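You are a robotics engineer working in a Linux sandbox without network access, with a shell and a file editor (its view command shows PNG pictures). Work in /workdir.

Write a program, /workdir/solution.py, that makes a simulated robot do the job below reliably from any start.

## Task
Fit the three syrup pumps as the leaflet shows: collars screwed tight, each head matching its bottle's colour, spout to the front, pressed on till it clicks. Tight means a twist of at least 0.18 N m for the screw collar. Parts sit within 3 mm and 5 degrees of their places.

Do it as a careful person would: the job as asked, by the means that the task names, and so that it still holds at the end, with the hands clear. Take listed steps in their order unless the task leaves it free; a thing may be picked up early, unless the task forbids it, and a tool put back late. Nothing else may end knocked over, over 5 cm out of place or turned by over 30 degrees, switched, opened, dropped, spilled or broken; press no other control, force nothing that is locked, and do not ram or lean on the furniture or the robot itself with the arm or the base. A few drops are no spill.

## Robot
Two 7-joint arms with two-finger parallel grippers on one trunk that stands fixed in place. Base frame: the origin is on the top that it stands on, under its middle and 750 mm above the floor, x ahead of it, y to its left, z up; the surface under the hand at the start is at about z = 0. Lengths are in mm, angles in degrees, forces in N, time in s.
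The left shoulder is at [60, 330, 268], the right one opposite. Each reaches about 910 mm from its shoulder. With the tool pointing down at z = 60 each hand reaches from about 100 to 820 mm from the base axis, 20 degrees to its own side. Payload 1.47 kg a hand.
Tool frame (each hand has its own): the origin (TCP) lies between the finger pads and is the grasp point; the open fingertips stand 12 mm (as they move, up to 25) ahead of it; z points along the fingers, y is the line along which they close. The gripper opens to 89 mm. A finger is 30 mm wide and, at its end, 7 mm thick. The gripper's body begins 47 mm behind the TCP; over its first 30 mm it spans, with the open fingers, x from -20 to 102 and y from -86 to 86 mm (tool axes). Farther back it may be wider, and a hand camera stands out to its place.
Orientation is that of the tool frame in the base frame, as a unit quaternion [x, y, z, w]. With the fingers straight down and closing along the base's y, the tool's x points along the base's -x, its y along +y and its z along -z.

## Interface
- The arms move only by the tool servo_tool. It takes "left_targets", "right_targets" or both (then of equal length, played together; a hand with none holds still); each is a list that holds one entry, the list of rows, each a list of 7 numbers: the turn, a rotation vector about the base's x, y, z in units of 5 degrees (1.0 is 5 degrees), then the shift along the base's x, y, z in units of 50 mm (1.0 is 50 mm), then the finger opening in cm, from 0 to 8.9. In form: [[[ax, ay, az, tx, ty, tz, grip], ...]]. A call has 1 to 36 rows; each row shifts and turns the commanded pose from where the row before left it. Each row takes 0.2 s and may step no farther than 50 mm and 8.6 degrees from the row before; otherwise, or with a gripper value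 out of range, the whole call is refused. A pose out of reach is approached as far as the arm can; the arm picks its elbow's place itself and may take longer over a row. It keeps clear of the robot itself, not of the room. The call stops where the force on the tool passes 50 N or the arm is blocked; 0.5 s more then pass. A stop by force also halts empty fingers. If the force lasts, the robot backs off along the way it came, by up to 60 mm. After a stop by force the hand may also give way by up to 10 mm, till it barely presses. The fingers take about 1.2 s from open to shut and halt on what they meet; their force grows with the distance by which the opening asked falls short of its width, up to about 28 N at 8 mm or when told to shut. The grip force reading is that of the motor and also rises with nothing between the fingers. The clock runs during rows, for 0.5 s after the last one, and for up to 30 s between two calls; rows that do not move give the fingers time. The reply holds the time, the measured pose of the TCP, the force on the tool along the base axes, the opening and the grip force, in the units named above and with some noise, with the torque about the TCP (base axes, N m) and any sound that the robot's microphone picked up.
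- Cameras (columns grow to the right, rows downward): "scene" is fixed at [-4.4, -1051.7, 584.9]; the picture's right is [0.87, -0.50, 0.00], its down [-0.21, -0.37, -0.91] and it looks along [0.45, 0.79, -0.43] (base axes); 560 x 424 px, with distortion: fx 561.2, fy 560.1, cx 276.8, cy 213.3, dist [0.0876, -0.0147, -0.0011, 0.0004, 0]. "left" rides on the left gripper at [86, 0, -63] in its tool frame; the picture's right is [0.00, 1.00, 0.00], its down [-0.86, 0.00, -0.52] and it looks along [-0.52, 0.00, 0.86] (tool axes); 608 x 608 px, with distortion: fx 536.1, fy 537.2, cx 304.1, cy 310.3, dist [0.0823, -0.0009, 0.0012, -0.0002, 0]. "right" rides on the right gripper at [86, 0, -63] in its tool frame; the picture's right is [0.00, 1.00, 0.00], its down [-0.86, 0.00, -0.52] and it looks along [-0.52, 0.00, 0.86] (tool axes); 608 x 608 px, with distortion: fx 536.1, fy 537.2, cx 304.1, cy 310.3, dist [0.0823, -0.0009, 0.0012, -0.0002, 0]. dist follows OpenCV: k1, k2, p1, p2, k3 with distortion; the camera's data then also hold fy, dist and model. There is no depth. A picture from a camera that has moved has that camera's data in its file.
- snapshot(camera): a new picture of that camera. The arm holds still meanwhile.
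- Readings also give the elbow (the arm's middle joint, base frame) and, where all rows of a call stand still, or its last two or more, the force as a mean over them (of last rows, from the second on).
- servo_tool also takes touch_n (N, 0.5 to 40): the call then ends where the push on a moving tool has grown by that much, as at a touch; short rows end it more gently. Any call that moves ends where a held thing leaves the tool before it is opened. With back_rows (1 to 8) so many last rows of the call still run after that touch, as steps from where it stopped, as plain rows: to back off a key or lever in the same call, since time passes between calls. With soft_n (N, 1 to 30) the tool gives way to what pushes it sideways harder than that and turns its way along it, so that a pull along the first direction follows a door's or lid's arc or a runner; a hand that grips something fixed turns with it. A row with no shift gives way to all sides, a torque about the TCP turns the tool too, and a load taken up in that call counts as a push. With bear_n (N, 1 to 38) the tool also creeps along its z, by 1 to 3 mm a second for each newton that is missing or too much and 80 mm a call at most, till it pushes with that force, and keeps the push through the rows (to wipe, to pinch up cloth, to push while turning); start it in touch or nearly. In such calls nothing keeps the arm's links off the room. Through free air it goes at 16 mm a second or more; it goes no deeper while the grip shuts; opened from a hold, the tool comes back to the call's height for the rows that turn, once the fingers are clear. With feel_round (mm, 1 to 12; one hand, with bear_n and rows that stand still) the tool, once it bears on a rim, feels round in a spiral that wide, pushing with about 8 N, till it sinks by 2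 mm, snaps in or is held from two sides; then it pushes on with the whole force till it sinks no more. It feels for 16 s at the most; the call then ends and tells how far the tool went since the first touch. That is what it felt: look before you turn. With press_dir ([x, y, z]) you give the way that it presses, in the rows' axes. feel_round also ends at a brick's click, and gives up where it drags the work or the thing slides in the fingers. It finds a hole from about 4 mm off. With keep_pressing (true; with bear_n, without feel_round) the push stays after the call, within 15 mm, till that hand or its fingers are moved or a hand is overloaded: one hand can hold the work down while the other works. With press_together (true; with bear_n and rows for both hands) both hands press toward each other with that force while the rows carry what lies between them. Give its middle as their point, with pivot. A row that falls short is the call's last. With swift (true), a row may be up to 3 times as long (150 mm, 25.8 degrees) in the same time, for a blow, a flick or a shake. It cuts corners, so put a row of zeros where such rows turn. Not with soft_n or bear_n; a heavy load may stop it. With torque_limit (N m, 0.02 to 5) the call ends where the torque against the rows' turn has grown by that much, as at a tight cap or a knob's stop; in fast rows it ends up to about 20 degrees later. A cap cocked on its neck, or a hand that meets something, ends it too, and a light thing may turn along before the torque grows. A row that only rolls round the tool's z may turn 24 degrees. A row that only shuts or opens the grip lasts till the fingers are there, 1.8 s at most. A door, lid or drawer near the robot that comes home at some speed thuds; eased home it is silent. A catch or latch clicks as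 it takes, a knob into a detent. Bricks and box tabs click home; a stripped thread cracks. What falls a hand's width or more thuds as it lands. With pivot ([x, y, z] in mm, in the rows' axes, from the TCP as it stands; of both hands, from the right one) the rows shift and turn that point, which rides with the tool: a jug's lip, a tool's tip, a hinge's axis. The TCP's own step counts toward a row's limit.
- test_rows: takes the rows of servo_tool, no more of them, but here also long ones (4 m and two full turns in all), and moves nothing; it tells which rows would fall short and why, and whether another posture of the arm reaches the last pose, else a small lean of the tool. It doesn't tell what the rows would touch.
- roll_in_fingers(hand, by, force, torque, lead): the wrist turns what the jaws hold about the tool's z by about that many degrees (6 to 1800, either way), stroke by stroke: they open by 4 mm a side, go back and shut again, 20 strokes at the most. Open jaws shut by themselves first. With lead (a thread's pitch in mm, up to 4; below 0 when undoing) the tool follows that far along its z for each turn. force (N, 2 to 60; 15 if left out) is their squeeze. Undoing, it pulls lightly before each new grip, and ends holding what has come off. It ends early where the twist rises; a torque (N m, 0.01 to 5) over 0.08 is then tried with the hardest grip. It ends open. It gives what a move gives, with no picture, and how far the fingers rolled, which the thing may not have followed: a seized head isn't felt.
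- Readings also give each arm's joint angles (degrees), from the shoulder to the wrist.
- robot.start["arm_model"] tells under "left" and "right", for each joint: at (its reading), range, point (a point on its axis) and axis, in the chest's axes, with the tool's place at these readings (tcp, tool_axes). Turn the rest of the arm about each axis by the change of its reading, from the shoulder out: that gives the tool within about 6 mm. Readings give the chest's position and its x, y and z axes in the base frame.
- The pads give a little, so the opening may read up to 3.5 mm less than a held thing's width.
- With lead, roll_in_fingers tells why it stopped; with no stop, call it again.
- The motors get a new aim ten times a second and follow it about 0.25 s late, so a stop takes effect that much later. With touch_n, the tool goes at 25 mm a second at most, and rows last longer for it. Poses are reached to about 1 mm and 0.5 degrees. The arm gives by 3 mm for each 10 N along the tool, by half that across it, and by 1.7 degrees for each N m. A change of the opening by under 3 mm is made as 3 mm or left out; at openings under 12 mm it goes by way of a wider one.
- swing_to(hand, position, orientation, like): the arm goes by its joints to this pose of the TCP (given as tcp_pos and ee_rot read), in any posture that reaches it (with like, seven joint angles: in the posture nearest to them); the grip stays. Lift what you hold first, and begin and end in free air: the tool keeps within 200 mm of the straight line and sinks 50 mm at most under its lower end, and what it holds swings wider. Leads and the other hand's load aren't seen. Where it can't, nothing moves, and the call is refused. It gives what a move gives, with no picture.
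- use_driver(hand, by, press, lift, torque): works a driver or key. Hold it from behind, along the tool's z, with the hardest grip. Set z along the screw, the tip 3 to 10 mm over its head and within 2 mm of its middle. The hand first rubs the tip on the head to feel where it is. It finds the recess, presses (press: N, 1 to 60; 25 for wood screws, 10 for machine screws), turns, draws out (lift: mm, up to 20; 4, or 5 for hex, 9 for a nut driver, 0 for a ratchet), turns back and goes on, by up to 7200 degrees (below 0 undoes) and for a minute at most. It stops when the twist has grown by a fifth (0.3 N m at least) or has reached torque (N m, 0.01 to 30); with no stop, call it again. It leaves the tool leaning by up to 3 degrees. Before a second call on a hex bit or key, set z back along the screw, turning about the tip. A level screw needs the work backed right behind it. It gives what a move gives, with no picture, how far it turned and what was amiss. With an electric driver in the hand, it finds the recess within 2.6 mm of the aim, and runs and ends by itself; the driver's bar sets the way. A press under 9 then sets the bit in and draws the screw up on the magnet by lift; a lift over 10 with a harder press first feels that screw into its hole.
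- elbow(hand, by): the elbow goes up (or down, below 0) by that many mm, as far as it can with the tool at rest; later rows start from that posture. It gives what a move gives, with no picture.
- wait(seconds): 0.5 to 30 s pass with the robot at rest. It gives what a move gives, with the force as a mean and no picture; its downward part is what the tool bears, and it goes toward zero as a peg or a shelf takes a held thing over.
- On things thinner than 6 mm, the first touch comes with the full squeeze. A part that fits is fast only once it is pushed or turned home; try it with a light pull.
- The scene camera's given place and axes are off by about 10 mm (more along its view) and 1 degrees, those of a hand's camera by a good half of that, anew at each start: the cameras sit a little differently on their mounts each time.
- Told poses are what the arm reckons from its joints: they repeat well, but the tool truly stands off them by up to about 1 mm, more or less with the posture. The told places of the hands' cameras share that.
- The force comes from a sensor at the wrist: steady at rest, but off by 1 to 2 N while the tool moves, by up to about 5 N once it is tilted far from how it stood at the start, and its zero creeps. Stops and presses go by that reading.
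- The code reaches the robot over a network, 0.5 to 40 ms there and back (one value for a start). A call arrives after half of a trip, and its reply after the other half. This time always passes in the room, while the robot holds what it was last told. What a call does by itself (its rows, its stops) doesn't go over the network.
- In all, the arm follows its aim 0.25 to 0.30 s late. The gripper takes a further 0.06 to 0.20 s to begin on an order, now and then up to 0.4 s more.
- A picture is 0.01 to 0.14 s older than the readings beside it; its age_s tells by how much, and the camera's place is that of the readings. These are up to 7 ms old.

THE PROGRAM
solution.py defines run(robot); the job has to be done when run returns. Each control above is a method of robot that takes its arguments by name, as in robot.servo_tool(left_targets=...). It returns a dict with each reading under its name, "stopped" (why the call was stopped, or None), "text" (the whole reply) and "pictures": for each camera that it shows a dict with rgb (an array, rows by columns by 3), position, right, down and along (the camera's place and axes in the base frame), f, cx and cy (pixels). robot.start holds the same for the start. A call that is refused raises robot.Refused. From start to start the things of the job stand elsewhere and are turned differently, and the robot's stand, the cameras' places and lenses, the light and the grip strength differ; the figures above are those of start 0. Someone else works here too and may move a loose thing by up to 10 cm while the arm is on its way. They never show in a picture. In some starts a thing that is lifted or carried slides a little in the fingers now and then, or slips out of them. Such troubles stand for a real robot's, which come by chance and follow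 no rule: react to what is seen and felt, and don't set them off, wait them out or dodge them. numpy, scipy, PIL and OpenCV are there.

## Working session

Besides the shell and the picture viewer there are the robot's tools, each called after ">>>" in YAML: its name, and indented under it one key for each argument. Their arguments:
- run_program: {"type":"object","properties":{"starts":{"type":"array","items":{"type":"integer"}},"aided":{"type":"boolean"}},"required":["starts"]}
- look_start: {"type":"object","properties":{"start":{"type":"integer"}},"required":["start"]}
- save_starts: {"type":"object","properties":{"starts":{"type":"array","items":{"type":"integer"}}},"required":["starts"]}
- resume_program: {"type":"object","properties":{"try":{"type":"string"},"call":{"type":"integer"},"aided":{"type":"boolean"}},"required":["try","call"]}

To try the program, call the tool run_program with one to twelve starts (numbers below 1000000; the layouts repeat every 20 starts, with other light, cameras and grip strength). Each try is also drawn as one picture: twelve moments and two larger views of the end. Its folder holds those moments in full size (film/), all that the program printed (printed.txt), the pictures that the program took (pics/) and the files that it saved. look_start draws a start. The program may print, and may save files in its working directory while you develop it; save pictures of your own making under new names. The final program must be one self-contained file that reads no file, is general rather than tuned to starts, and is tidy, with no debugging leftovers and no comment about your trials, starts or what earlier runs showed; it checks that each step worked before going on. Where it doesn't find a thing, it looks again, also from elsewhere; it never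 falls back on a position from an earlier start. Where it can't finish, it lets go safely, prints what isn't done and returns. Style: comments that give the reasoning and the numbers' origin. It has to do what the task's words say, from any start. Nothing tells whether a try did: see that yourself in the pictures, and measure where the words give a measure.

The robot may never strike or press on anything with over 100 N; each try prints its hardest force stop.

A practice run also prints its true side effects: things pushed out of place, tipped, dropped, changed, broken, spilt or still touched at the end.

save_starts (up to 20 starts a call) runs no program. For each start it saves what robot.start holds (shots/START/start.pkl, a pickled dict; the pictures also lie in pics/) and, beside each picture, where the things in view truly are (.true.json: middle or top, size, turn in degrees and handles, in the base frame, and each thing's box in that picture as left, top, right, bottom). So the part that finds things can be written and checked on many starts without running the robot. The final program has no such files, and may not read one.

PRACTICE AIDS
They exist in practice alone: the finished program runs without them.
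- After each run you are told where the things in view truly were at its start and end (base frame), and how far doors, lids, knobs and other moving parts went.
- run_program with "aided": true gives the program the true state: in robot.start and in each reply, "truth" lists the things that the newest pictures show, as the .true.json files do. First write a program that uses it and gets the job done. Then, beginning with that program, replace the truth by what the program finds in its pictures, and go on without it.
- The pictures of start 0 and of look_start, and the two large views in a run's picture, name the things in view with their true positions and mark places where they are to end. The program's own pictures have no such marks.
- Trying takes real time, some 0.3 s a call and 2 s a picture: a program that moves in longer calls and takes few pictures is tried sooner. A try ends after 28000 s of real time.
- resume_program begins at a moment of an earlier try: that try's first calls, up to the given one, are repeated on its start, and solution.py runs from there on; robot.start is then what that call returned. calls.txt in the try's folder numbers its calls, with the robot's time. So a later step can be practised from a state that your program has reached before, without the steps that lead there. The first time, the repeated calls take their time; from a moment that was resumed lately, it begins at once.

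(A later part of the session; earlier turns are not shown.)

```bash
cd /workdir && sed -n 1,520p solution.py
```

```text
"""Fit three syrup pumps in the leaflet's order: pumps in, collars tight, heads clicked on.

The right hand does the job; the left arm only gets out of its way. Things are found in the hand
camera's pictures by fitting the edges of their known shapes, and every step is checked by feel
and by sight. When a check fails, the hand puts down what it holds, looks everything over again
and carries on from what it sees, so a part that was moved or dropped is fetched where it is.

Lengths are in mm, angles in degrees, forces in N. A pose is a 4 x 4 matrix, in the base frame
unless said otherwise.
"""
import contextlib
import functools
import itertools
from dataclasses import dataclass

import cv2
import numpy as np
from numpy.linalg import inv, norm
from scipy.ndimage import gaussian_filter, map_coordinates, maximum_filter
from scipy.optimize import least_squares
from scipy.spatial.transform import Rotation


class Trouble(Exception):
    """A step did not work; the text says what was seen or felt."""


class Refusal(Trouble):
    """The robot turned a move down, and nothing moved."""


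# ---------------------------------------------------------------- geometry

def unit(v):
    return v / np.maximum(norm(v, axis=-1, keepdims=True), 1e-9)


def wrap(angle):
    return (angle + 180) % 360 - 180


def pose(at=(0, 0, 0), turn=(0, 0, 0)):
    """The pose with this position and this rotation vector."""
    T = np.eye(4)
    T[:3, :3] = cv2.Rodrigues(np.radians(np.array(turn, float)))[0]
    T[:3, 3] = at
    return T


def up(height):
    return pose((0, 0, height))


def spin(angle):
    return pose(turn=(0, 0, angle))


def carry(T, points):
    return np.asarray(points, float) @ T[:3, :3].T + T[:3, 3]


def turn_of(T):
    """The pose's rotation vector."""
    return Rotation.from_matrix(T[:3, :3]).as_rotvec(degrees=True)


def tilt_of(T):
    """The angle between the pose's z and straight up."""
    return np.degrees(np.arccos(np.clip(T[2, 2], -1, 1)))


def bearing(v):
    """The vector's direction about z, from x."""
    return np.degrees(np.arctan2(v[1], v[0]))


def circle(count):
    a = np.arange(count) * 2 * np.pi / count
    return np.c_[np.cos(a), np.sin(a), np.zeros(count)]


def downward(yaw, lean=0):
    """The tool pointing down; its camera faces the bearing `yaw` and its fingers lean that way."""
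    return spin(yaw) @ pose(turn=(0, 180 - lean, 0))


# ---------------------------------------------------------------- the things' shapes

class Lathe:
    """A round body about the z axis of `frame`.

    `outline` gives (radius, height) from the bottom up. `rims` are the circles that show as edges
    even where they aren't on the silhouette: those that bound a flat top or underside.
    """

    def __init__(self, outline, rims=(), bore=0, frame=np.eye(4)):
        self.outline, self.rims, self.bore, self.frame = np.array(outline, float), rims, bore, frame

    def hides(self, points):
        """Which points lie inside the body."""
        x, y, z = np.moveaxis(carry(inv(self.frame), points), -1, 0)
        radius = np.interp(z, self.outline[:, 1], self.outline[:, 0], left=0, right=0)
        return (np.hypot(x, y) < radius - 0.2) & (np.hypot(x, y) >= self.bore)

    def surface(self):
        """Points all over the body."""
        low, high = self.outline[[0, -1], 1]
        heights = np.r_[self.outline[:, 1], np.arange(low, high, 2)]
        radii = np.r_[self.outline[:, 0], np.interp(np.arange(low, high, 2), *self.outline.T[::-1])]
        return carry(self.frame, np.vstack([r * circle(24) + (0, 0, h) for r, h in zip(radii, heights)]))

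    def edges(self, eye):
        """Points about 1.5 mm apart on the rims and the silhouette, each with its edge's direction."""
        eye = carry(inv(self.frame), eye)
        points, ways = [], []

        def add_circle(radius, height, where=lambda ring: slice(None)):
            ring = circle(int(4 * radius) + 8)
            ring = ring[where(ring)]
            points.append(ring * radius + (0, 0, height))
            ways.append(np.cross((0, 0, 1), ring))

        for radius, height in self.rims:
            if (eye[2] < height) == (height == self.outline[0, 1]):
                add_circle(radius, height)
        # A corner of the outline is on the silhouette where just one of its two faces is in sight.
        faces = np.vstack([(1, 0), np.diff(self.outline, axis=0), (-1, 0)])
        for (r, h), below, above in zip(self.outline, faces, faces[1:]):
            add_circle(r, h, lambda ring: np.not_equal(*(dh * (ring @ eye - r) > dr * (eye[2] - h)
                                                         for dr, dh in (below, above))))
        for (r0, h0), (r1, h1) in zip(self.outline, self.outline[1:]):
            if h1 - h0 < 3:
                continue
            # The line of sight grazes a cone this far round from the eye's side.
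            graze = (r0 + (r1 - r0) * (eye[2] - h0) / (h1 - h0)) / max(norm(eye[:2]), 1e-6)
            for side in (-1, 1) if abs(graze) < 1 else ():
                a = np.arctan2(eye[1], eye[0]) + side * np.arccos(graze)
                low, high = (np.array([r * np.cos(a), r * np.sin(a), h]) for r, h in ((r0, h0), (r1, h1)))
                line = np.linspace(low, high, int((h1 - h0) / 1.5) + 2)[1:-1]
                points.append(line)
                ways.append(np.tile(unit(high - low), (len(line), 1)))
        return carry(self.frame, np.vstack(points)), np.vstack(ways) @ self.frame[:3, :3].T


def placed(shape, T):
    """A shape is a list of lathes; this is the same shape, moved."""
    return [Lathe(body.outline, body.rims, body.bore, T @ body.frame) for body in shape]


def edges_from(eye, shape, cover=()):
    """The shape's edge points in sight of the eye, and their directions. `cover` is a further shape that
    may hide them."""
    points, ways = (np.vstack(a) for a in zip(*(body.edges(eye) for body in shape)))
    # Walk from each point toward the eye, in steps finer than any wall, till all of the shape is passed.
    sight = points[:, None] + unit(eye - points)[:, None] * np.arange(0.7, 70, 1.2)[:, None]
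    seen = ~np.any([body.hides(sight).any(-1) for body in [*shape, *cover]], axis=0)
    return points[seen], ways[seen]


# The parts' dimensions, as measured in close-ups of the hand camera. The origins are the centres of the
# neck's rim, of the underside of the pump's flange, and of the collar's and the head's top. The spout
# runs along x.
NECK = [Lathe([(18.1, -17.8), (18.1, -15.8), (15.2, -15.8), (15.2, 0)], [(15.2, 0), (12.1, -1.3)], bore=13.3)]
PUMP_TOP = [Lathe([(15, 0), (15, 2.5), (8, 2.5), (8, 16.3), (6.5, 18), (5, 18), (5, 41), (4, 42)],
                  [(15, 2.5), (4, 42)])]
PUMP_BODY = [Lathe([(4, -62), (4, -40), (11.4, -28), (11.4, 0)])]
DIP_TUBE = [Lathe([(4, -118), (4, -62)])]
COLLAR_BODY = [Lathe([(19.5, -20), (19.5, -0.9), (18.6, 0)], [(18.6, 0), (8.55, 0), (19.5, -20), (16.5, -20)])]
HEAD_BODY = [Lathe([(11, -26), (11, -14), (14, -8), (14, -1.5), (13.2, 0)], [(13.2, 0), (11, -26), (5.3, -26)])]
SPOUT = [Lathe([(3.9, 12), (3.2, 42)], frame=pose((0, 0, -4.5), (0, 90, 0)))]
SPOUT_TIP = [Lathe([(3, 0), (2.9, 9)], frame=pose((44, 0, -5), (0, 145, 0)))]


# ---------------------------------------------------------------- seeing

def edge_field(rgb):
    """Each pixel's edge as a complex number: near 1 in size on an edge, at twice its normal's angle.

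    Doubling the angle drops the edge's polarity. Dividing by the strongest gradient nearby, and by
    the picture's own grain, makes faint and strong edges count alike in any light.
    """
    smooth = cv2.GaussianBlur(rgb, (0, 0), 0.8)
    gradient = cv2.Scharr(smooth, -1, 1, 0, scale=1 / 32) + 1j * cv2.Scharr(smooth, -1, 0, 1, scale=1 / 32)
    power = (abs(gradient) ** 2).sum(-1)
    grain = np.percentile(power[power > 0], 35) if power.any() else 1
    return (gradient ** 2).sum(-1) / (cv2.dilate(power, np.ones((3, 3))) + 10 * grain + 1)


def sample(image, pixels):
    return map_coordinates(image, [pixels[..., 1], pixels[..., 0]], order=1)


def level_grid(height, step):
    """Points all over the work area at this height, as an image of x, y and z."""
    (x0, x1), (y0, y1) = WORK_AREA
    return np.stack(np.meshgrid(np.arange(x0, x1, step), np.arange(y0, y1, step), [height]), -1)[:, :, 0].astype(float)


def peaks_of(score, least):
    """The indices of a map's local maxima, the highest first."""
    peaks = np.argwhere((score == maximum_filter(score, 15)) & (score > least))
    return sorted(map(tuple, peaks), key=lambda peak: -score[peak])


def told_pose(picture):
    """The camera's pose as the robot tells it, with its rounded axes made square again."""
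    T = pose(picture['position'])
    T[:3, :3] = np.transpose([picture['right'], picture['down'], picture['along']])
    return pose(T[:3, 3], turn_of(T))


class View:
    """One picture of a hand's camera."""

    def __init__(self, picture, hand):
        self.rgb = picture['rgb'].astype(np.float32)
        self.field = edge_field(self.rgb)
        self.soft_field = gaussian_filter(self.field, 1.2)
        # The picture's axes have more digits than the tool's reading; the place is the reading's,
        # so that what is seen is in the same terms as what is commanded.
        self.tool = pose(hand.tool[:3, 3], turn_of(told_pose(picture) @ inv(hand.told_mount)))
        self.focal = np.array([picture['f'], picture['fy']])
        self.middle = np.array([picture['cx'], picture['cy']])
        self.lens = picture['dist']
        self.hand, self.opening = hand, hand.opening
        self.clear = np.pad(np.ones(np.subtract(self.field.shape, 8), np.uint8), 4)

    @property
    def camera(self):
        return self.tool @ self.hand.mount

    def project(self, points):
        """The pixels of these points, by OpenCV's lens model."""
        x, y, z = np.moveaxis(carry(inv(self.camera), points), -1, 0)
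        x, y = (np.clip(a / np.maximum(z, 1e-3), -2, 2) for a in (x, y))
        k1, k2, p1, p2, k3 = self.lens
        rr = x * x + y * y
        k = 1 + rr * (k1 + rr * (k2 + rr * k3))
        bent = (x * k + 2 * p1 * x * y + p2 * (rr + 2 * x * x), y * k + 2 * p2 * x * y + p1 * (rr + 2 * y * y))
        return np.stack(bent, -1) * self.focal + self.middle

    def blot_out(self, shape, T):
        """From now on, ignore what this shape covers in the picture."""
        for body in shape:
            pixels = self.project(carry(T, body.surface())).round().astype(np.int32)
            cv2.fillConvexPoly(self.clear, cv2.convexHull(pixels), 0)

    def shows(self, points):
        """Which points lie in the picture's clear part and not behind a finger."""
        inside = sample(self.clear, self.project(points)) > 0
        eye = carry(inv(self.tool), self.camera[:3, 3])
        sight = carry(inv(self.tool), points) - eye + 1e-9
        for low, high in finger_boxes(self.opening):
            a, b = (low - eye) / sight, (high - eye) / sight
            inside &= np.minimum(a, b).max(-1) > np.minimum(np.maximum(a, b).min(-1), 1)
        return inside

    def colour(self, points):
        """The median red, green and blue at these points."""
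        pixels = self.project(points)
        return np.array([np.median(sample(self.rgb[..., c], pixels)) for c in range(3)])

    def edges(self, shape, T, cover=()):
        """The edge points that this view shows of `shape` at T (in its own frame), with their
        normals in the picture."""
        points, ways = edges_from(carry(inv(T), self.camera[:3, 3]), shape, cover)
        seen = self.shows(carry(T, points))
        points, ways = points[seen], ways[seen]
        along = unit(self.project(carry(T, points + 0.1 * ways)) - self.project(carry(T, points)))
        return points, along[:, ::-1] * (1, -1)

    def match(self, shape, T, cover=()):
        """How well the picture's edges agree with those of the shape at T, without any fitting."""
        points, normals = self.edges(shape, T, cover)
        field = sample(self.soft_field, self.project(carry(T, points)))
        return (field @ (normals @ (1, -1j)) ** 2).real / (len(points) + 10)

    def nearest_edges(self, pixels, normals, reach):
        """How far along each normal an edge that runs the same way lies, and how clear it is (0 to 1)."""
        steps = np.arange(-reach - 0.5, reach + 0.6, 0.5)
        field = sample(self.field, pixels[:, None] + steps[:, None] * normals[:, None])
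        match = (field * ((normals @ (1, -1j)) ** 2)[:, None]).real
        before, at, after = match[:, :-2], match[:, 1:-1], match[:, 2:]
        peaks = np.where((at >= before) & (at > after), at, 0).clip(0)
        best = np.arange(len(pixels)), (peaks * np.exp(-(steps[1:-1] / reach) ** 2)).argmax(-1)
        between = (after - before)[best] / np.maximum((2 * at - before - after)[best], 1e-6) / 4
        return steps[1:-1][best[1]] + between.clip(-0.25, 0.25), peaks[best]

    def laid_flat(self, grid):
        """The picture's edges as seen from straight above, if all that it shows lay on this level grid."""
        return edge_field(cv2.remap(self.rgb, self.project(grid).astype(np.float32), None, cv2.INTER_LINEAR))

    def rings(self, height, radii):
        """Where level, concentric circles lie at this height: centres, the clearest first."""
        grid = level_grid(height, 1)
        field = self.laid_flat(grid)
        # A template of edges that run round its middle; the widest ring sought has a radius of 19 mm.
        offset = np.add.outer(1j * np.arange(-22, 23), np.arange(-22, 23))
        band = sum(np.exp(-((abs(offset) - r) / 0.8) ** 2) for r in radii)
        kernel = band * np.exp(2j * np.angle(offset)) / band.sum()
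        score = cv2.filter2D(field.real, -1, kernel.real) + cv2.filter2D(field.imag, -1, kernel.imag)
        return [grid[peak] for peak in peaks_of(score, 0.15)[:12]]


class Relief:
    """The edges of several views, laid flat on levels 4 mm apart and averaged. The views agree on an edge
    only on its true level, so a shape can be sought all over the table as if seen from straight above."""

    def __init__(self, views):
        grids = [level_grid(height, 2) for height in range(0, 52, 4)]
        self.grid, total, count = grids[0], 0, 1
        for view in views:
            shown = view.shows(grids[4])
            total = total + np.complex64([view.laid_flat(grid) * shown for grid in grids])
            count = count + shown
        total = gaussian_filter(total / np.sqrt(count, dtype=np.float32), (0.4, 0.5, 0.5))
        # The margin of 70 cells is for a pump, which reaches 118 mm from its origin.
        self.levels = np.pad(total, ((0, 0), (70, 70), (70, 70)))

    def seek(self, shape, T, turns):
        """Likely poses of a shape that lies as at T, but anywhere and turned by any of these angles."""
        points, ways = (a[::2] for a in edges_from(np.array([0, 0, 1e4]), placed(shape, T)))
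        points, ways = (a[points[:, 2] < 50] for a in (points, ways))       # up to the highest level
        quarters = (points[:, :2] > np.median(points[:, :2], axis=0)) @ (1, 2)
        rows, cols = self.grid.shape[:2]
        best, turned = np.zeros((2, rows, cols), np.float32)
        for turn in turns:
            cells = np.rint(carry(spin(turn), points) / (2, 2, 4) + (70, 70, 0)).astype(int)
            weights = np.complex64(-(carry(spin(turn), ways) @ (1, -1j, 0)) ** 2)
            scores = np.zeros((4, rows, cols), np.float32)
            for (x, y, z), weight, quarter in zip(cells, weights, quarters):
                scores[quarter] += (self.levels[z, y:y + rows, x:x + cols] * weight).real
            # All quarters of the shape must agree; the board's long edges suit only one side of it.
            score = scores.clip(0).prod(0) ** 0.25 * 4 / abs(weights).sum()
            turned[score > best] = turn
            best = np.maximum(best, score)
        return [(best[peak], pose(self.grid[peak]) @ spin(turned[peak]) @ T) for peak in peaks_of(best, 0.05)[:10]]


def refine(shape, T, views, leeway, cover=(), step=np.zeros(6)):
    """Fit the shape's edges to the pictures' edges, starting from the pose T.

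    `leeway` tells how far T may be off: three shifts and three turns in its own frame, 0 for not at all.
    Returns the pose, and the share of the shape's edges that the pictures bear out.
    """
    leeway = np.array(leeway, float)

    def moved(step):
        return T @ pose(*(step * leeway).reshape(2, 3))

    for reach in (4, 3, 2, 1.5, 1.5):       # pixels within which an edge is sought
        now = moved(step)
        slopes, gaps, clarity = [], [], []
        for view in views:
            points, normals = view.edges(shape, now, cover)
            pixels = view.project(carry(now, points))
            gap, clear = view.nearest_edges(pixels, normals, reach)
            slopes.append(np.array([((view.project(carry(moved(step + d), points)) - pixels) * normals).sum(-1)
                                    for d in np.eye(6) / 100]).T * 100)
            gaps.append(gap)
            clarity.append(clear)
        slopes, gaps, clarity = np.vstack(slopes), np.concatenate(gaps), np.concatenate(clarity)
        if len(gaps) < 20:
            return T, 0.0
        change = np.zeros(6)
        for _ in range(4):
            # Neighbouring points err alike, so each counts as if it were good to only 2 pixels.
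            weight = clarity / (1 + (3 * (gaps - slopes @ change) / reach) ** 2) / 2 ** 2
            change = np.linalg.solve(slopes.T * weight @ slopes + np.eye(6), slopes.T * weight @ gaps - step)
        step = step + change
    return moved(step), float(np.mean((clarity > 0.2) & (abs(gaps - slopes @ change) < 1.1)))


def locate(shape, T, views, leeway, cover=()):
    """Like refine, for a pose that may be many pixels off: first narrow down random poses round T."""
    random, leeway = np.random.default_rng(0), np.array(leeway, float)
    edges = [view.edges(shape, T, cover) for view in views]
    steps = np.zeros((1, 6))
    # Each round scatters poses more narrowly round the best of the last, and scores them on sharper edges.
    for spread, blur in ((1, 4), (0.35, 2.5), (0.15, 1.5), (0.06, 1)):
        steps = random.choice(steps, 1200) + random.normal(0, spread, (1200, 6))
        turns = Rotation.from_rotvec(steps[:, 3:] * leeway[3:], degrees=True).as_matrix()
        score = np.zeros(len(steps))
        for view, (points, normals) in zip(views, edges):
            moved = points[::2] @ turns.transpose(0, 2, 1) + (steps * leeway)[:, None, :3]
            field = sample(gaussian_filter(view.field, blur), view.project(carry(T, moved)))
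            score += (field @ (normals[::2] @ (1, -1j)) ** 2).real
        steps = steps[np.argsort(-score)[:15]]
    fits = [refine(shape, T, views, leeway, cover, step) for step in (np.zeros(6), steps[0])]
    return max(fits, key=lambda fit: fit[1])


# ---------------------------------------------------------------- the hands

PLAY = 12       # how much wider than a part the fingers open round it: 6 mm a side covers all errors of sight
TOUCH = 5       # a push that counts as a touch; the force reading wanders by up to 2 N while the tool moves


def fingertip(opening):
    """How far the fingertips stand ahead of the TCP: they swing on 55 mm links, 12 mm ahead when open."""
    return np.sqrt(55 ** 2 - (opening / 2 - 9) ** 2) - 30


def finger_boxes(opening):
    """Both fingers as (low, high) corners in the tool's frame: a thin end, a thick part and the joint."""
    tip, inner = fingertip(opening), opening / 2
    return [np.sort([(-15, side * inner, -47), (15, side * (inner + thick), end)], axis=0)
            for side in (-1, 1) for thick, end in ((7, tip), (14, tip - 10), (21, tip - 40))]


@functools.cache
def hand_points(opening):
    """Points that fill the fingers, the gripper's body, the camera and the wrist, in the tool's frame.
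    The sizes are measured in pictures of one hand taken by the other."""
    fine = finger_boxes(opening) + [((-22, -53, -85), (22, 53, -46)), ((-32, -53, -110), (32, 53, -85)),
                                    ((-56, -20, -110), (70, 20, -83)), ((70, -18, -95), (105, 18, -58))]
    boxes = [(box, 12) for box in fine] + [(((-50, -53, -300), (50, 53, -120)), 30)]
    # The thin links from a finger's joint to its knuckle, which stands out farther the wider the opening.
    joint, knuckle = (10, opening / 2 + 21, fingertip(opening) - 42), (10, 52 + 0.42 * opening, -38 - 0.3 * opening)
    links = np.linspace(joint, knuckle, 6)
    return np.vstack([links * (x, y, 1) for x in (-1, 1) for y in (-1, 1)] +
                     [list(itertools.product(*(np.linspace(a, b, int((b - a) / step) + 2) for a, b in zip(*box))))
                      for box, step in boxes])


class Hand:
    """One arm with its gripper and camera."""

    def __init__(self, robot, side):
        self.robot, self.side, self.reply = robot, side, robot.start
        self.model = robot.start['arm_model'][side]
        self.chest = np.array(robot.start['chest position'])
        self.shoulder = self.chest + self.model['point'][0]
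        self.told_mount = inv(self.tool) @ told_pose(robot.start['pictures'][side])
        self.mount = self.told_mount        # the camera's pose in the tool's frame
        self.calibrated = False
        self.aim = self.tool        # rows add to the commanded pose, which a load pulls off the measured one
        self.grip = min(self.opening, 89)
        self.heard = ''         # the sounds since this was last cleared

    def read(self, name):
        return np.array(self.reply[f'{self.side}_{name}'], float)

    @property
    def tool(self):
        return pose(self.read('tcp_pos'), Rotation.from_quat(self.read('ee_rot')).as_rotvec(degrees=True))

    @property
    def opening(self):
        return float(self.read('gripper_width'))

    @property
    def force(self):
        return self.read('mean force' if f'{self.side}_mean force' in self.reply else 'contact_force')

    def act(self, control, aim, **arguments):
        """Call a control that moves the hand to `aim`. Returns why it was stopped, if it was; the
        commanded pose is then wherever the tool got to."""
        try:
            self.reply = control(**arguments)
        except self.robot.Refused as refusal:
            raise Refusal(f'the {self.side} arm refused a move: {refusal}')
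        stopped = self.reply['stopped'] or ''
        self.heard += str(self.reply.get('heard') or '')
        self.aim = self.tool if stopped or aim is None else aim
        if 'left the tool' in stopped:
            raise Trouble('the part slipped out of the fingers')
        return stopped

    def rows_to(self, T, rest=0):
        shift, turn = T[:3, 3] - self.aim[:3, 3], turn_of(T @ inv(self.aim))
        count = int(max(norm(shift) / 30, norm(turn) / 8)) + 1      # a row may step 50 mm and 8.6 degrees
        row = [*map(float, turn / 5 / count), *map(float, shift / 50 / count), self.grip / 10]
        return {f'{self.side}_targets': [[row] * count + [[0] * 6 + [self.grip / 10]] * rest]}

    def move(self, T, rest=0, **options):
        """Go straight to T, then stand for `rest` rows."""
        return self.act(self.robot.servo_tool, T, **self.rows_to(T, rest), **options)

    def go(self, T, careful=False):
        """Go straight to T through what should be free air; a careful move ends at a light touch."""
        if 'fall short' in self.robot.test_rows(**self.rows_to(T))['text']:
            raise Trouble(f'the {self.side} arm cannot reach {T[:3, 3].round()}')
        stopped = self.move(T, rest=2, **({'touch_n': TOUCH} if careful else {}))
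        if stopped or norm(self.tool[:3, 3] - T[:3, 3]) > 4:
            self.aim = self.tool
            raise Trouble(f'the {self.side} hand was held up at {self.tool[:3, 3].round()}')

    def settle(self, T):
        """Trim the last half millimetre to T. The joints stick a little, so full steps would hunt."""
        for _ in range(3):
            error = T[:3, 3] - self.tool[:3, 3]
            if not 0.3 < norm(error[:2]) < 3:
                break
            self.move(pose(0.6 * error) @ self.aim, rest=2)

        self.grip = opening
        self.move(self.aim)

    def snapshot(self):
        return View(self.robot.snapshot(camera=self.side)['pictures'][self.side], self)

    def forward(self, joints):
        """The tool's pose at these joint angles, with a point on each joint's axis and that axis."""
        T, points, axes = pose(self.chest), [], []
        for angle, zero, point, axis in zip(joints, *(self.model[k] for k in ('at', 'point', 'axis'))):
            points.append(carry(T, point))
            axes.append(T[:3, :3] @ axis)
            T = T @ pose(point, np.multiply(axis, angle - zero)) @ pose(np.negative(point))
        tool = pose(self.model['tcp'])
        tool[:3, :3] = np.transpose(self.model['tool_axes'])
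        return T @ tool, np.array(points), np.array(axes)

    def joints_near(self, joints, T):
        """The joint angles for the pose T that follow on from these, well inside all limits, or None.
        The third joint stays as it is, and the last only turns the tool about its own z."""
        joints, line = np.array(joints, float), ((0, 0, 0), (0, 0, -200))
        for _ in range(25):
            now, points, axes = self.forward(joints)
```

```bash
cd /workdir && sed -n 520,1040p solution.py
```

```text
            now, points, axes = self.forward(joints)
            error = (carry(T, line) - carry(now, line)).ravel()
            if norm(error) < 0.5:
                joints[6] += bearing((inv(now) @ T)[:3, 0])
                low, high = np.transpose(self.model['range'])
                margin = np.array([8, 5, 8, 6, 8, 8, 12])       # for the small corrections that follow a plan
                return joints if (joints > low + margin).all() and (joints < high - margin).all() else None
            slopes = np.radians(np.hstack([np.cross(axes, at - points) for at in carry(now, line)])).T
            slopes[:, 2] = 0
            step = np.linalg.solve(slopes.T @ slopes + 1e-3 * np.eye(7), slopes.T @ error)
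            joints += step / max(1, abs(step).max() / 25)
        return None

    def joints_for(self, T, *onward):
        """Joint angles for the pose T with the elbow straight up, from which the onward poses can be
        reached one after the other; or None."""
        outward = bearing(carry(T, (0, 0, -250)) - self.shoulder)
        for twist in (0, 70, -70):      # of the forearm; a steeply leaning tool needs it turned
            first = joints = self.joints_near((outward, -20, 0, 100, twist, 70, 0), T)
            for goal in onward:
                joints = None if joints is None else self.joints_near(joints, goal)
            if joints is not None and abs(first[4]) < 110:
                return first
        return None

    def swing(self, T):
        """Go by the joints to T, if there is a way. Both ends must be high above everything."""
        joints = self.joints_for(T)
        if joints is None:
            return False
        try:
            stopped = self.act(self.robot.swing_to, T, hand=self.side, position=T[:3, 3].tolist(), like=joints.tolist(),
                               orientation=Rotation.from_matrix(T[:3, :3]).as_quat().tolist())
        except Refusal:
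            return False
        if stopped or self.move(T, rest=1):
            raise Trouble(f'the {self.side} arm was stopped in a swing')
        return True

    def roll(self, by):
        """Run a collar along its thread, which rises 3 mm a turn; on the way down, only till the
        twist begins to rise. Returns why it stopped, if it did."""
        limits = {'torque': 0.08, 'lead': 3} if by > 0 else {'torque': 0.5, 'lead': -3}
        stopped = self.act(self.robot.roll_in_fingers, None, hand=self.side, by=by, force=20, **limits)
        self.grip = self.opening
        return stopped


# ---------------------------------------------------------------- the station

@dataclass(eq=False)
class Kind:
    """A kind of part. Heights are in its own frame, unless said otherwise."""
    name: str
    whole: list         # its shape
    waiting: list       # what it is spotted by where it waits
    fitted: list        # what shows of it on a bottle
    ring: tuple         # the height and the radii of the circles on it that show from above
    waits: float        # its origin's height in the base frame, on the board or in the holder
    home: np.ndarray    # its pose when fitted, from the neck's rim
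    perch: float        # how far over home it rests till it is fastened
    grips: tuple        # where it can be gripped, the best first: the height of the pads, and the width
    rests: tuple        # which way is up, for each way in which it can lie on a flat top

    def surface(self):
        return np.vstack([body.surface() for body in self.whole])

    @property
    def size(self):
        return np.ptp(self.surface, axis=0).max()

    def can_be_held(self, hold, width):
        """Whether, at this pose in the tool's frame, it lies well on the pads (30 mm wide), with nothing
        else of it in the way of the open fingers or the palm."""
        x, y, z = carry(hold, self.surface).T
        beside, ahead = abs(y) - width / 2, z - fingertip(width)
        in_the_way = (abs(x) < 16.5) & (ahead < 1.5) & (1 < beside) & (beside < PLAY / 2 + 17) | (z < -38)
        return not in_the_way.any() and np.sum((abs(x) < 13) & (ahead < -4) & (abs(beside) < 0.3)) >= 6

    def resting(self, upward):
        """Its pose when it lies that way up at the origin, with its top, if that points aside, along x."""
        T = spin(180) @ pose(turn=(0, -np.degrees(np.arccos(unit(upward)[2])), 0)) @ spin(-bearing(upward))
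        return up(-carry(T, self.surface)[:, 2].min()) @ T


# The numbers follow from the shapes above. A collar rests on the start of its thread, 7.5 mm over home,
# and a head on the stem's catch, up to 6 mm over home.
PUMP = Kind('pump', whole=PUMP_TOP + PUMP_BODY + DIP_TUBE, waiting=PUMP_TOP + PUMP_BODY, fitted=PUMP_TOP,
            ring=(2.5, (15,)), waits=130, home=up(0), perch=0,
            grips=((11, 16), (34, 10), (-14, 22.8)), rests=((1, 0, 0.09),))
COLLAR = Kind('collar', whole=COLLAR_BODY, waiting=COLLAR_BODY, fitted=COLLAR_BODY,
              ring=(0, (8.55, 19)), waits=28, home=up(7), perch=7.5,
              grips=((-10, 39),), rests=((0, 0, 1), (1, 0, 0), (0, 0, -1)))
HEAD = Kind('head', whole=HEAD_BODY + SPOUT + SPOUT_TIP, waiting=HEAD_BODY, fitted=HEAD_BODY + SPOUT,
            ring=(0, (13.5,)), waits=34, home=up(56) @ spin(-90), perch=6,
            grips=((-10, 28), (-24, 22)),
            rests=((0, 0, 1), (-0.2, 1, 0.18), (-0.2, -1, 0.18), (1, 0, 0.18), (0, 0, -1)))
KINDS = (PUMP, COLLAR, HEAD)        # in the leaflet's order

# Seen from the front, the leaflet shows red, yellow and green from left to right. The rack's x runs
# that way, so its front is -y; its origin is the middle neck's rim.
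COLOURS = ('red', 'yellow', 'green')
HUES = np.array([352, 44, 140])     # of these colours, in degrees
PITCH = 95              # from one bottle's neck to the next
BOARD = 8               # its thickness
RIM_HEIGHT = 142        # 143 on the board, a little less where the rack overhangs it
WORK_AREA = ((60, 700), (-680, 460))        # x and y: the table before the robot, as far as the right hand reaches
SEEN = 0.55             # the least support for a sighting; a true fit has about 0.75, as some edges are always faint


@dataclass(eq=False)
class Thing:
    """A part, or a bottle (kind None). Its support is the share of its edges that the pictures bear out.
    Each sighting is a view and the pixel of the thing's origin in it."""
    kind: Kind
    colour: int
    pose: np.ndarray
    support: float = 0
    sightings: tuple = ()

    @property
    def middle(self):
        return carry(self.pose, self.kind.surface.mean(0))


def colour_of(rgb):
    """The index of this colour in COLOURS, or None for a dull or another one."""
    hue, saturation, _ = cv2.cvtColor(np.float32(rgb).reshape(1, 1, 3), cv2.COLOR_RGB2HSV)[0, 0]
    off = abs(wrap(hue - HUES))
    return int(off.argmin()) if saturation > 0.2 and off.min() < 40 else None


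def colour_in(views, T):
    """The colour that most views show for a head at T."""
    core = carry(T, 9 * circle(16) - (0, 0, 5))
    colours = [colour_of(view.colour(core)) for view in views if view.shows(core).mean() > 0.7]
    return max(colours, key=colours.count, default=None)


def stack(count):
    """The shape of a neck with its first `count` parts on, from its rim."""
    return NECK + [body for kind in KINDS[:count] for body in placed(kind.fitted, kind.home)]


def leeway_of(kind, T, level, height, tilt, turn):
    """The leeway for a part at T, in its own frame, from that along and about the base's axes."""
    shifts, turns = (norm(T[:3, :3].T * base, axis=1) for base in ((level, level, height), (tilt, tilt, turn)))
    return (*shifts, *turns[:2], turns[2] * (kind is HEAD))


def turned_to_spout(T, views):
    """The head's pose T, turned about its axis to where the views show a spout's edges."""
    return max((T @ spin(angle) for angle in range(0, 360, 3)),
               key=lambda T: sum(view.match(SPOUT, T, HEAD_BODY) for view in views))


def right_way_up(kind, T, support, views, cover=()):
    """A collar's outline is the same either way up, so a fit to it is tried the other way up as well."""
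    if kind is COLLAR:
        flip = pose((0, 0, -20), (180, 0, 0))
        as_is, flipped = (refine(COLLAR_BODY, T @ turn, views, (1, 1, 1, 1, 1, 0), placed(cover, turn))
                          for turn in (np.eye(4), flip))
        if flipped[1] > as_is[1] + 0.02:
            return flipped
    return T, support


def gather(things):
    """Merge the sightings of each thing; the best attested come first. Two things can't stand closer
    than a head's width, 28 mm."""
    merged = []
    for thing in sorted(things, key=lambda t: -t.support):
        for other in merged:
            if thing.colour == other.colour and norm(thing.pose[:2, 3] - other.pose[:2, 3]) < 28:
                if all(thing.sightings[0][0] is not view for view, _ in other.sightings):
                    other.support += thing.support
                    other.sightings += thing.sightings
                break
        else:
            merged.append(thing)
    return sorted(merged, key=lambda t: -t.support)


def columns(shape, T):
    """Upright columns that cover a shape, as rows of x, y, top and radius."""
    rows = []
    for body in placed(shape, T):
        radii, heights = body.outline.T
        for height in np.linspace(heights[0], heights[-1], int(np.ptp(heights) / 10) + 2):
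            radius = np.interp(height + np.arange(-5, 6), heights, radii).max()
            x, y, z = carry(body.frame, (0, 0, height))
            rows.append((x, y, z + radius * norm(body.frame[:2, 2]), radius))
    return rows


def block(T, length, width, top):
    """Columns that cover a block round T, up to this height over it."""
    xs, ys = (np.linspace(16 - side / 2, side / 2 - 16, int(side / 20)) for side in (length, width))
    return [(*carry(T, (x, y, top)), 17) for x, y in itertools.product(xs, ys)]


def room(points, obstacles):
    """How far the nearest of these columns is from any of the points."""
    points, obstacles = np.float32(points), np.float32(obstacles)
    x, y, z = np.moveaxis(points[:, None] - obstacles[:, :3], -1, 0)
    return np.maximum(np.hypot(x, y) - obstacles[:, 3], z).min()


class Station:
    """What is known of the rack and the parts."""

    def __init__(self):
        self.rack = None
        self.fitted = [0, 0, 0]     # how many parts are home on each bottle
        self.touched = False        # whether anything may have been put on a bottle yet
        self.loose = []
        self.places = {kind: [] for kind in KINDS}      # where the parts waited at first
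        self.refuted = []           # where the hand came for a part and did not find it

    def rim(self, bottle):
        return self.rack @ pose(((bottle - 1) * PITCH, 0, 0))

    def offset(self, thing, bottle):
        """The part's pose from where it belongs on this bottle."""
        return inv(self.rim(bottle) @ thing.kind.home) @ thing.pose

    def bottle_under(self, thing):
        """The bottle that this part is on top of, or None."""
        return next((i for i in range(3) if norm(thing.middle[:2] - self.rim(i)[:2, 3]) < 25), None)

    def sits_on(self, thing, bottle):
        """Whether the part sits squarely on this bottle, ready to be fastened."""
        off = self.offset(thing, bottle)
        return (thing.colour in (None, bottle) and self.fitted[bottle] == KINDS.index(thing.kind)
                and norm(off[:2, 3]) < 4 and tilt_of(off) < 7 and -3 < off[2, 3] < thing.kind.perch + 3.5)

    def missing(self, kind):
        """The colours (None but for heads) of the parts of this kind whose whereabouts are unknown."""
        colours = [i if kind is HEAD else None for i in range(3) if self.fitted[i] <= KINDS.index(kind)]
        for thing in self.loose:
            if thing.kind is kind and thing.colour in colours:
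                colours.remove(thing.colour)
        return colours

    def credit(self, thing):
        """Its support, less for each time that the hand came there in vain."""
        return thing.support - 0.15 * sum(norm(thing.pose[:3, 3] - at) < 6 for at in self.refuted)

    def rack_shape(self):
        """The three necks with what is fitted on them, in the rack's frame."""
        return [body for i in range(3) for body in placed(stack(self.fitted[i]), pose(((i - 1) * PITCH, 0, 0)))]

    def holder(self):
        """The pose of the pumps' holder, with x along its row of pumps, and the length of that row."""
        first, last = min(self.places[PUMP]), max(self.places[PUMP])
        way = np.subtract(last, first)
        return pose((*first + way / 2, BOARD)) @ spin(bearing(way)), norm(way)

    def headroom(self, T, width):
        """How far the hand may sink from T and still open and shut round this width. A fingertip that meets
        the board jolts hard however slowly it comes, so it keeps 2 mm off: the error of the arm's pose."""
        openings = (18, width, width + PLAY)        # at 18 the fingertips stand farthest ahead
        points = carry(T, np.vstack([hand_points(opening) for opening in openings]))
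        # The holder tells where the board is, if both ends of its row (140 long) were seen: the board, 300 by
        # 600, has its middle at (-20, -230) from there. Only 15 mm beside that does the bare table count.
        if self.places[PUMP] and self.holder()[1] > 130:
            beside = abs(carry(inv(self.holder()[0]), points)[:, :2] - (-20, -230)) > (165, 315)
            points[:, 2] += BOARD * beside.any(axis=1)
        return points[:, 2].min() - BOARD - 2

    def obstacles(self, *without):
        """Columns that cover everything known, but for these loose parts and these bottles' tops."""
        # The arms' bases; the mast between them, which leans back; and the window just behind the table.
        rows = [(60, side * 330, 420, 70) for side in (-1, 1)]
        rows += [(30 - 0.27 * top, 0, top, 25) for top in range(100, 700, 50)]
        rows += [(WORK_AREA[0][1] + 45, y, 1000, 45) for y in range(*WORK_AREA[1], 45)]
        # The pumps' holder is 70 wide and 56 high. The leaflet, 265 high, leans back behind the board's
        # other end; all the space that it may take there is kept clear.
        if self.places[PUMP]:
            holder, length = self.holder()
            rows += block(holder, length + 70, 70, 56)
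            span = np.arange(holder[1, 3] - 350, -720, -45)
            rows += [(520 + 30 * i, y, 53 * (i + 1), 40) for i in range(5) for y in span]
        for thing in self.loose:
            rows += columns(thing.kind.whole, thing.pose) if thing not in without else []
        if self.rack is not None:
            rows += block(self.rack, 284, 94, -104) + block(self.rack, 268, 78, -22)    # the tray, the bottles' bodies
            for bottle in {0, 1, 2} - set(without):
                rows += columns(stack(self.fitted[bottle]), self.rim(bottle))
        return rows

    def showing(self, views, T):
        """The views that have a free line of sight to just over T."""
        at, obstacles = T[:3, 3] + (0, 0, 5), self.obstacles()
        return [view for view in views
                if view.shows(at[None]).all() and room(np.linspace(at, view.camera[:3, 3], 80)[:60], obstacles) > 0]

    # ------------------------------------------------------------ the rack

    def spot_bottles(self, view):
        """Bottles, found by the rings of their neck or topmost part, and told by the colour of their shoulder."""
        perched = [count + 1 for count in self.fitted if count < 3 and self.touched]
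        for count in {*self.fitted, *perched}:
            last = KINDS[count - 1]
            height, radii = (last.home[2, 3] + last.ring[0], last.ring[1]) if count else (0, (12.2, 15.2))
            shape = [body for body in stack(count) if body.rims]
            for centre in view.rings(RIM_HEIGHT + height, radii):
                T = pose(centre) @ up(-height)
                colour = colour_of(view.colour(carry(T @ up(-24), 28 * circle(24))))
                if colour is not None and count - self.fitted[colour] in (0, 1):
                    T, support = refine(shape, T, [view], (3, 3, 8, 0, 0, 0))
                    if support > SEEN:
                        yield Thing(None, colour, T, support, ((view, view.project(T[:3, 3])),))

    def find_rack(self, views):
        """Any two bottles at the right distance tell the rack's pose. Returns its bottles."""
        bottles = gather([bottle for view in views for bottle in self.spot_bottles(view)])
        pairs = [(a, b) for a, b in itertools.permutations(bottles, 2) if a.colour < b.colour
                 and abs(norm(b.pose[:2, 3] - a.pose[:2, 3]) / (b.colour - a.colour) - PITCH) < 10]
        if not pairs:
            return []
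        a, b = max(pairs, key=lambda pair: pair[0].support * pair[1].support)
        T = a.pose @ spin(bearing(b.pose[:3, 3] - a.pose[:3, 3])) @ pose(((1 - a.colour) * PITCH, 0, 0))
        self.rack = refine(self.rack_shape(), T, views, (4, 4, 5, 0.5, 2, 2))[0]
        return [t for t in bottles if norm(self.rim(t.colour)[:2, 3] - t.pose[:2, 3]) < 25]

    def track_rack(self, views):
        """Follow small moves of the rack, which may also rock where it overhangs the board."""
        cover = [body for thing in self.loose if self.bottle_under(thing) is not None
                 for body in placed(thing.kind.fitted, inv(self.rack) @ thing.pose)]
        # A leaning hand's camera may show too little of the rack: a neck has some 150 edge points.
        if sum(len(view.edges(self.rack_shape(), self.rack, cover)[0]) for view in views) > 100:
            self.rack, support = locate(self.rack_shape(), self.rack, views, (3, 3, 0.7, 0.3, 0.7, 1), cover)
            if support < 0.35:
                self.rack = None
                raise Trouble('the rack is not where it was')

    # ------------------------------------------------------------ the parts

    def spot_parts(self, view, kind):
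        """Parts that stand upright on the board or in the holder."""
        for centre in view.rings(kind.waits + kind.ring[0], kind.ring[1]):
            colour = colour_of(view.colour(carry(pose(centre), (8 if kind is HEAD else 12) * circle(16))))
            # What seems to lie behind something known is that thing itself, taken at a wrong height.
            if (colour is None) != (kind is HEAD) and self.showing([view], pose(centre)):
                T, support = refine(kind.waiting, pose(centre) @ up(-kind.ring[0]), [view], (3, 3, 8, 0, 0, 0))
                if support > SEEN:
                    yield Thing(kind, colour, T, support, ((view, view.project(T[:3, 3])),))

    def spot_on(self, bottle, kind, views):
        """The part of this kind on top of this bottle, or None. It is noted among the loose parts."""
        self.loose = [thing for thing in self.loose if self.bottle_under(thing) != bottle]
        rim, T, support = self.rim(bottle), None, 0
        # It sits squarely; or is caught on the pump's flange or stem; or hangs on the stem's tip like a cap.
        guesses = [(up(kind.perch / 2), (1.5, 1.5, 4, 1.5, 1.5, 0)), (up(13), (2, 2, 3, 5, 5, 0))]
        caps = {COLLAR: pose((14, 0, 28), (0, 50, 0)), HEAD: pose((12, 0, 7), (0, 27, 0))}
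        guesses += [(spin(yaw) @ caps[kind], (3, 3, 3, 12, 12, 0)) for yaw in range(0, 360, 45) if kind in caps]
        for off, leeway in guesses:
            if support < 0.65:
                start = rim @ kind.home @ off
                below = placed(stack(KINDS.index(kind)), rim)
                fit = locate(kind.fitted[:1], start, views, leeway, placed(below, inv(start)))
                fit = right_way_up(kind, *fit, views, placed(below, inv(fit[0])))
                T, support = max((T, support), fit, key=lambda fit: fit[1])
        thing = Thing(kind, colour_in(views, T) if kind is HEAD else None, T, support)
        support = support if self.sits_on(thing, bottle) else self.credit(thing)
        if support < SEEN or thing.colour not in self.missing(kind):
            return None
        if kind is HEAD:
            thing.pose = refine(kind.fitted, turned_to_spout(T, views), views, (0.3, 0.3, 0.5, 0.5, 0.5, 4))[0]
        self.loose.append(thing)
        return thing

    def confirm(self, thing, views, leeway):
        """Fit a part to all views that should show it; a chance likeness holds in only one of them."""
        kind, shape, views = thing.kind, thing.kind.waiting, self.showing(views, thing.pose)
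        if views and thing.colour in self.missing(kind):
            if kind is HEAD:
                shape, thing.pose = HEAD.whole, turned_to_spout(locate(shape, thing.pose, views, leeway)[0], views)
            thing.pose, thing.support = right_way_up(kind, *locate(shape, thing.pose, views, leeway), views)
            return self.credit(thing) > SEEN and abs(thing.middle[2] - kind.surface[:, 2].mean() - kind.waits) < 6

    def find_parts(self, views, close_views):
        """Forget where the loose parts were, and find them on the bottles or where they wait."""
        self.loose = []
        for bottle, count in enumerate(self.fitted):
            if count < 3 and self.touched:
                self.spot_on(bottle, KINDS[count], close_views)
        self.track_rack(close_views)
        for kind in KINDS:
            for thing in gather([part for view in views for part in self.spot_parts(view, kind)]):
                if self.confirm(thing, views, (2, 2, 4, 0, 0, 3)):
                    self.loose.append(thing)
                    self.places[kind] += [] if self.touched else [tuple(thing.pose[:2, 3])]

    def spot_lying(self, kind, relief, views):
        """What may be parts that lie on the board or the table, the likeliest first."""
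        guesses, obstacles = [], self.obstacles()
        for upward, floor in itertools.product(kind.rests, (0, BOARD)):
            turns = np.arange(0, 360, 400 / kind.size)      # steps that move its ends by 3.5 mm
            if kind is COLLAR:      # it is round, and which way up it lies is told later
                turns = turns[:1] if upward[2] else turns[turns < 180]
            for half in np.array_split(turns, min(len(turns), 2)):
                guesses += relief.seek(kind.whole, up(floor) @ kind.resting(upward), half)
        for _, T in sorted(guesses, key=lambda guess: -guess[0]):
            points = carry(T, kind.surface[::20])
            shown = [view for view in views if view.shows(points).mean() > 0.6]
            colour = colour_in(shown, T) if kind is HEAD else None
            if shown and colour in self.missing(kind) and room([points.mean(0)], obstacles) > 0:
                fit = locate(kind.whole, T, shown[:5], leeway_of(kind, T, 2, 2, 5, 4))
                if kind is HEAD and fit[1] > 0.35:      # one on its side may hold its spout up at any angle
                    turned = refine(kind.whole, turned_to_spout(fit[0], shown), shown[:5], (1, 1, 1, 3, 3, 3))
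                    fit = max(fit, turned, key=lambda fit: fit[1])
                yield Thing(kind, colour, *right_way_up(kind, *fit, shown))

    def find_fallen(self, views):
        """Find missing parts that lie anyhow. All that is known is blotted out of the views."""
        for view, (x, y, top, radius) in itertools.product(views, self.obstacles()):
            view.blot_out([Lathe([(radius - 3, 20), (radius - 3, np.clip(top, 21, 250))])], pose((x, y, 0)))
        relief = Relief(views)
        for kind in filter(self.missing, KINDS):
            things = list(itertools.islice(self.spot_lying(kind, relief, views), 50))
            for thing in sorted(things, key=self.credit, reverse=True):
                apart = all(norm(thing.middle - other.middle) > 20 for other in self.loose)
                if self.credit(thing) > SEEN + 0.05 and thing.colour in self.missing(kind) and apart:
                    self.loose.append(thing)

    def calibrate(self, hand, views):
        """Find the camera's mount that brings all sightings of each bottle and part to one point. The told
        mount may be off by up to 15 mm and 1 degree. Returns the typical misfit, in half pixels."""
        marks = self.find_rack(views)
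        for kind in KINDS:
            marks += gather([part for view in views for part in self.spot_parts(view, kind)])[:3]
        marks = [t for t in marks if len(t.sightings) > 1]
        start = np.concatenate([np.zeros(6)] + [t.pose[:3, 3] for t in marks])
        heights = np.array([t.kind.waits if t.kind else RIM_HEIGHT for t in marks])
        doubt = np.array([1 if t.kind else 5 for t in marks])

        def misfit(x):
            hand.mount = hand.told_mount @ pose(x[:3], x[3:6])
            places = x[6:].reshape(-1, 3)
            pixels = [view.project(at) - seen for at, t in zip(places, marks) for view, seen in t.sightings]
            return np.concatenate([np.ravel(pixels) / 0.5, (places[:, 2] - heights) / doubt, x[:3] / 15, x[3:6]])

        if len(marks) < 4:
            return np.inf
        return np.median(abs(misfit(least_squares(misfit, start, loss='soft_l1').x)))


# ---------------------------------------------------------------- the job

# Where the camera looks. A view from 470 mm is 530 mm wide, so the first four cover the board with much
# overlap; the others reach the work area's margins and see behind the rack.
SPOTS = ((320, -340), (320, -120), (320, 100), (480, -80))
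MORE_SPOTS = ((200, -500), (430, -440), (210, -120), (220, 120), (460, 180), (500, -240))
LEANS = [0] + [side * lean for lean in (12, 24, *range(40, 150, 10)) for side in (1, -1)]
BACK = 65       # how far the hand stands back before and after a grip: enough to clear a pump's stem (42)
TIGHT = 0.33    # N m; nearly twice the 0.18 asked for, which covers the error of the wrist's reading
ATTEMPTS = 10   # for each part; one that has fallen badly may take several moves


class Job:
    """The plan and the handling."""

    def __init__(self, robot):
        self.hand, self.idle = Hand(robot, 'right'), Hand(robot, 'left')
        self.station = Station()
        self.held = None        # the part in the fingers; its own pose is where it was taken from
        self.hold = None        # its pose in the tool's frame
        self.width = 0          # and its width between the pads
        self.tried = []         # the tool poses that were planned for the part now due

    # ------------------------------------------------------------ getting about

    def lifted(self, T, hanging=0):
        """The pose T raised to where the hand passes over the leaflet (265 high), and what hangs
        that far from it over the bottles' tops (200)."""
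        return up(max(0, 268 - carry(T, hand_points(89))[:, 2].min(), 204 + hanging - T[2, 3])) @ T

    def hanging(self, kind, hold):
        """How far a part, held so, stands out from the TCP."""
        return norm(carry(hold, kind.surface), axis=1).max()

    def aloft(self, T):
        """The pose T, lifted as far as the hand and what it now holds need."""
        return self.lifted(T, self.hanging(self.held.kind, self.hold) if self.held else 0)

    def rise(self):
        T = self.aloft(self.hand.aim)
        if T[2, 3] > self.hand.aim[2, 3] + 2:
            self.hand.go(T)

    def travel(self, T):
        """Go up, over everything, and carefully down to T."""
        hand, over = self.hand, self.aloft(T)
        self.rise()
        # Swings between steep leans may be refused. An upright pose with the wrist in the middle of its range
        # halves the swing; from there a straight move will do too, with extra height for the turning hand.
        if not hand.swing(over):
            midway = (hand.aim[:3, 3] + over[:3, 3]) / 2
            midway[:2] += 40 * unit(midway[:2] - hand.shoulder[:2])
            hand.swing(up(60) @ self.aloft(pose(midway) @ downward(bearing(hand.shoulder - midway))))
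            if not hand.swing(over):
                hand.go(up(60) @ over)
        if hand.aim[2, 3] > T[2, 3] + 1:
            hand.go(T, careful=True)

    def upright(self, bottle, height, side=150):
        """The tool along the bottle's axis, this high over its rim. `side` is the camera's bearing round
        the tool, from the way out from the shoulder."""
        rim = self.station.rim(bottle)
        yaw = bearing(rim[:3, 3] - self.hand.shoulder) + side + 180 - bearing(rim[:3, 0])
        return rim @ up(height) @ downward(yaw)

    # ------------------------------------------------------------ planning

    def workable(self, options, kind, *without):
        """Of (cost, tool pose, part's pose, width) options, yield the tool poses and widths that have
        room and are in reach, the best first. Costs are on a scale on which a millimetre less of room,
        under 20, counts 1; a pose that was tried twice is left out."""
```

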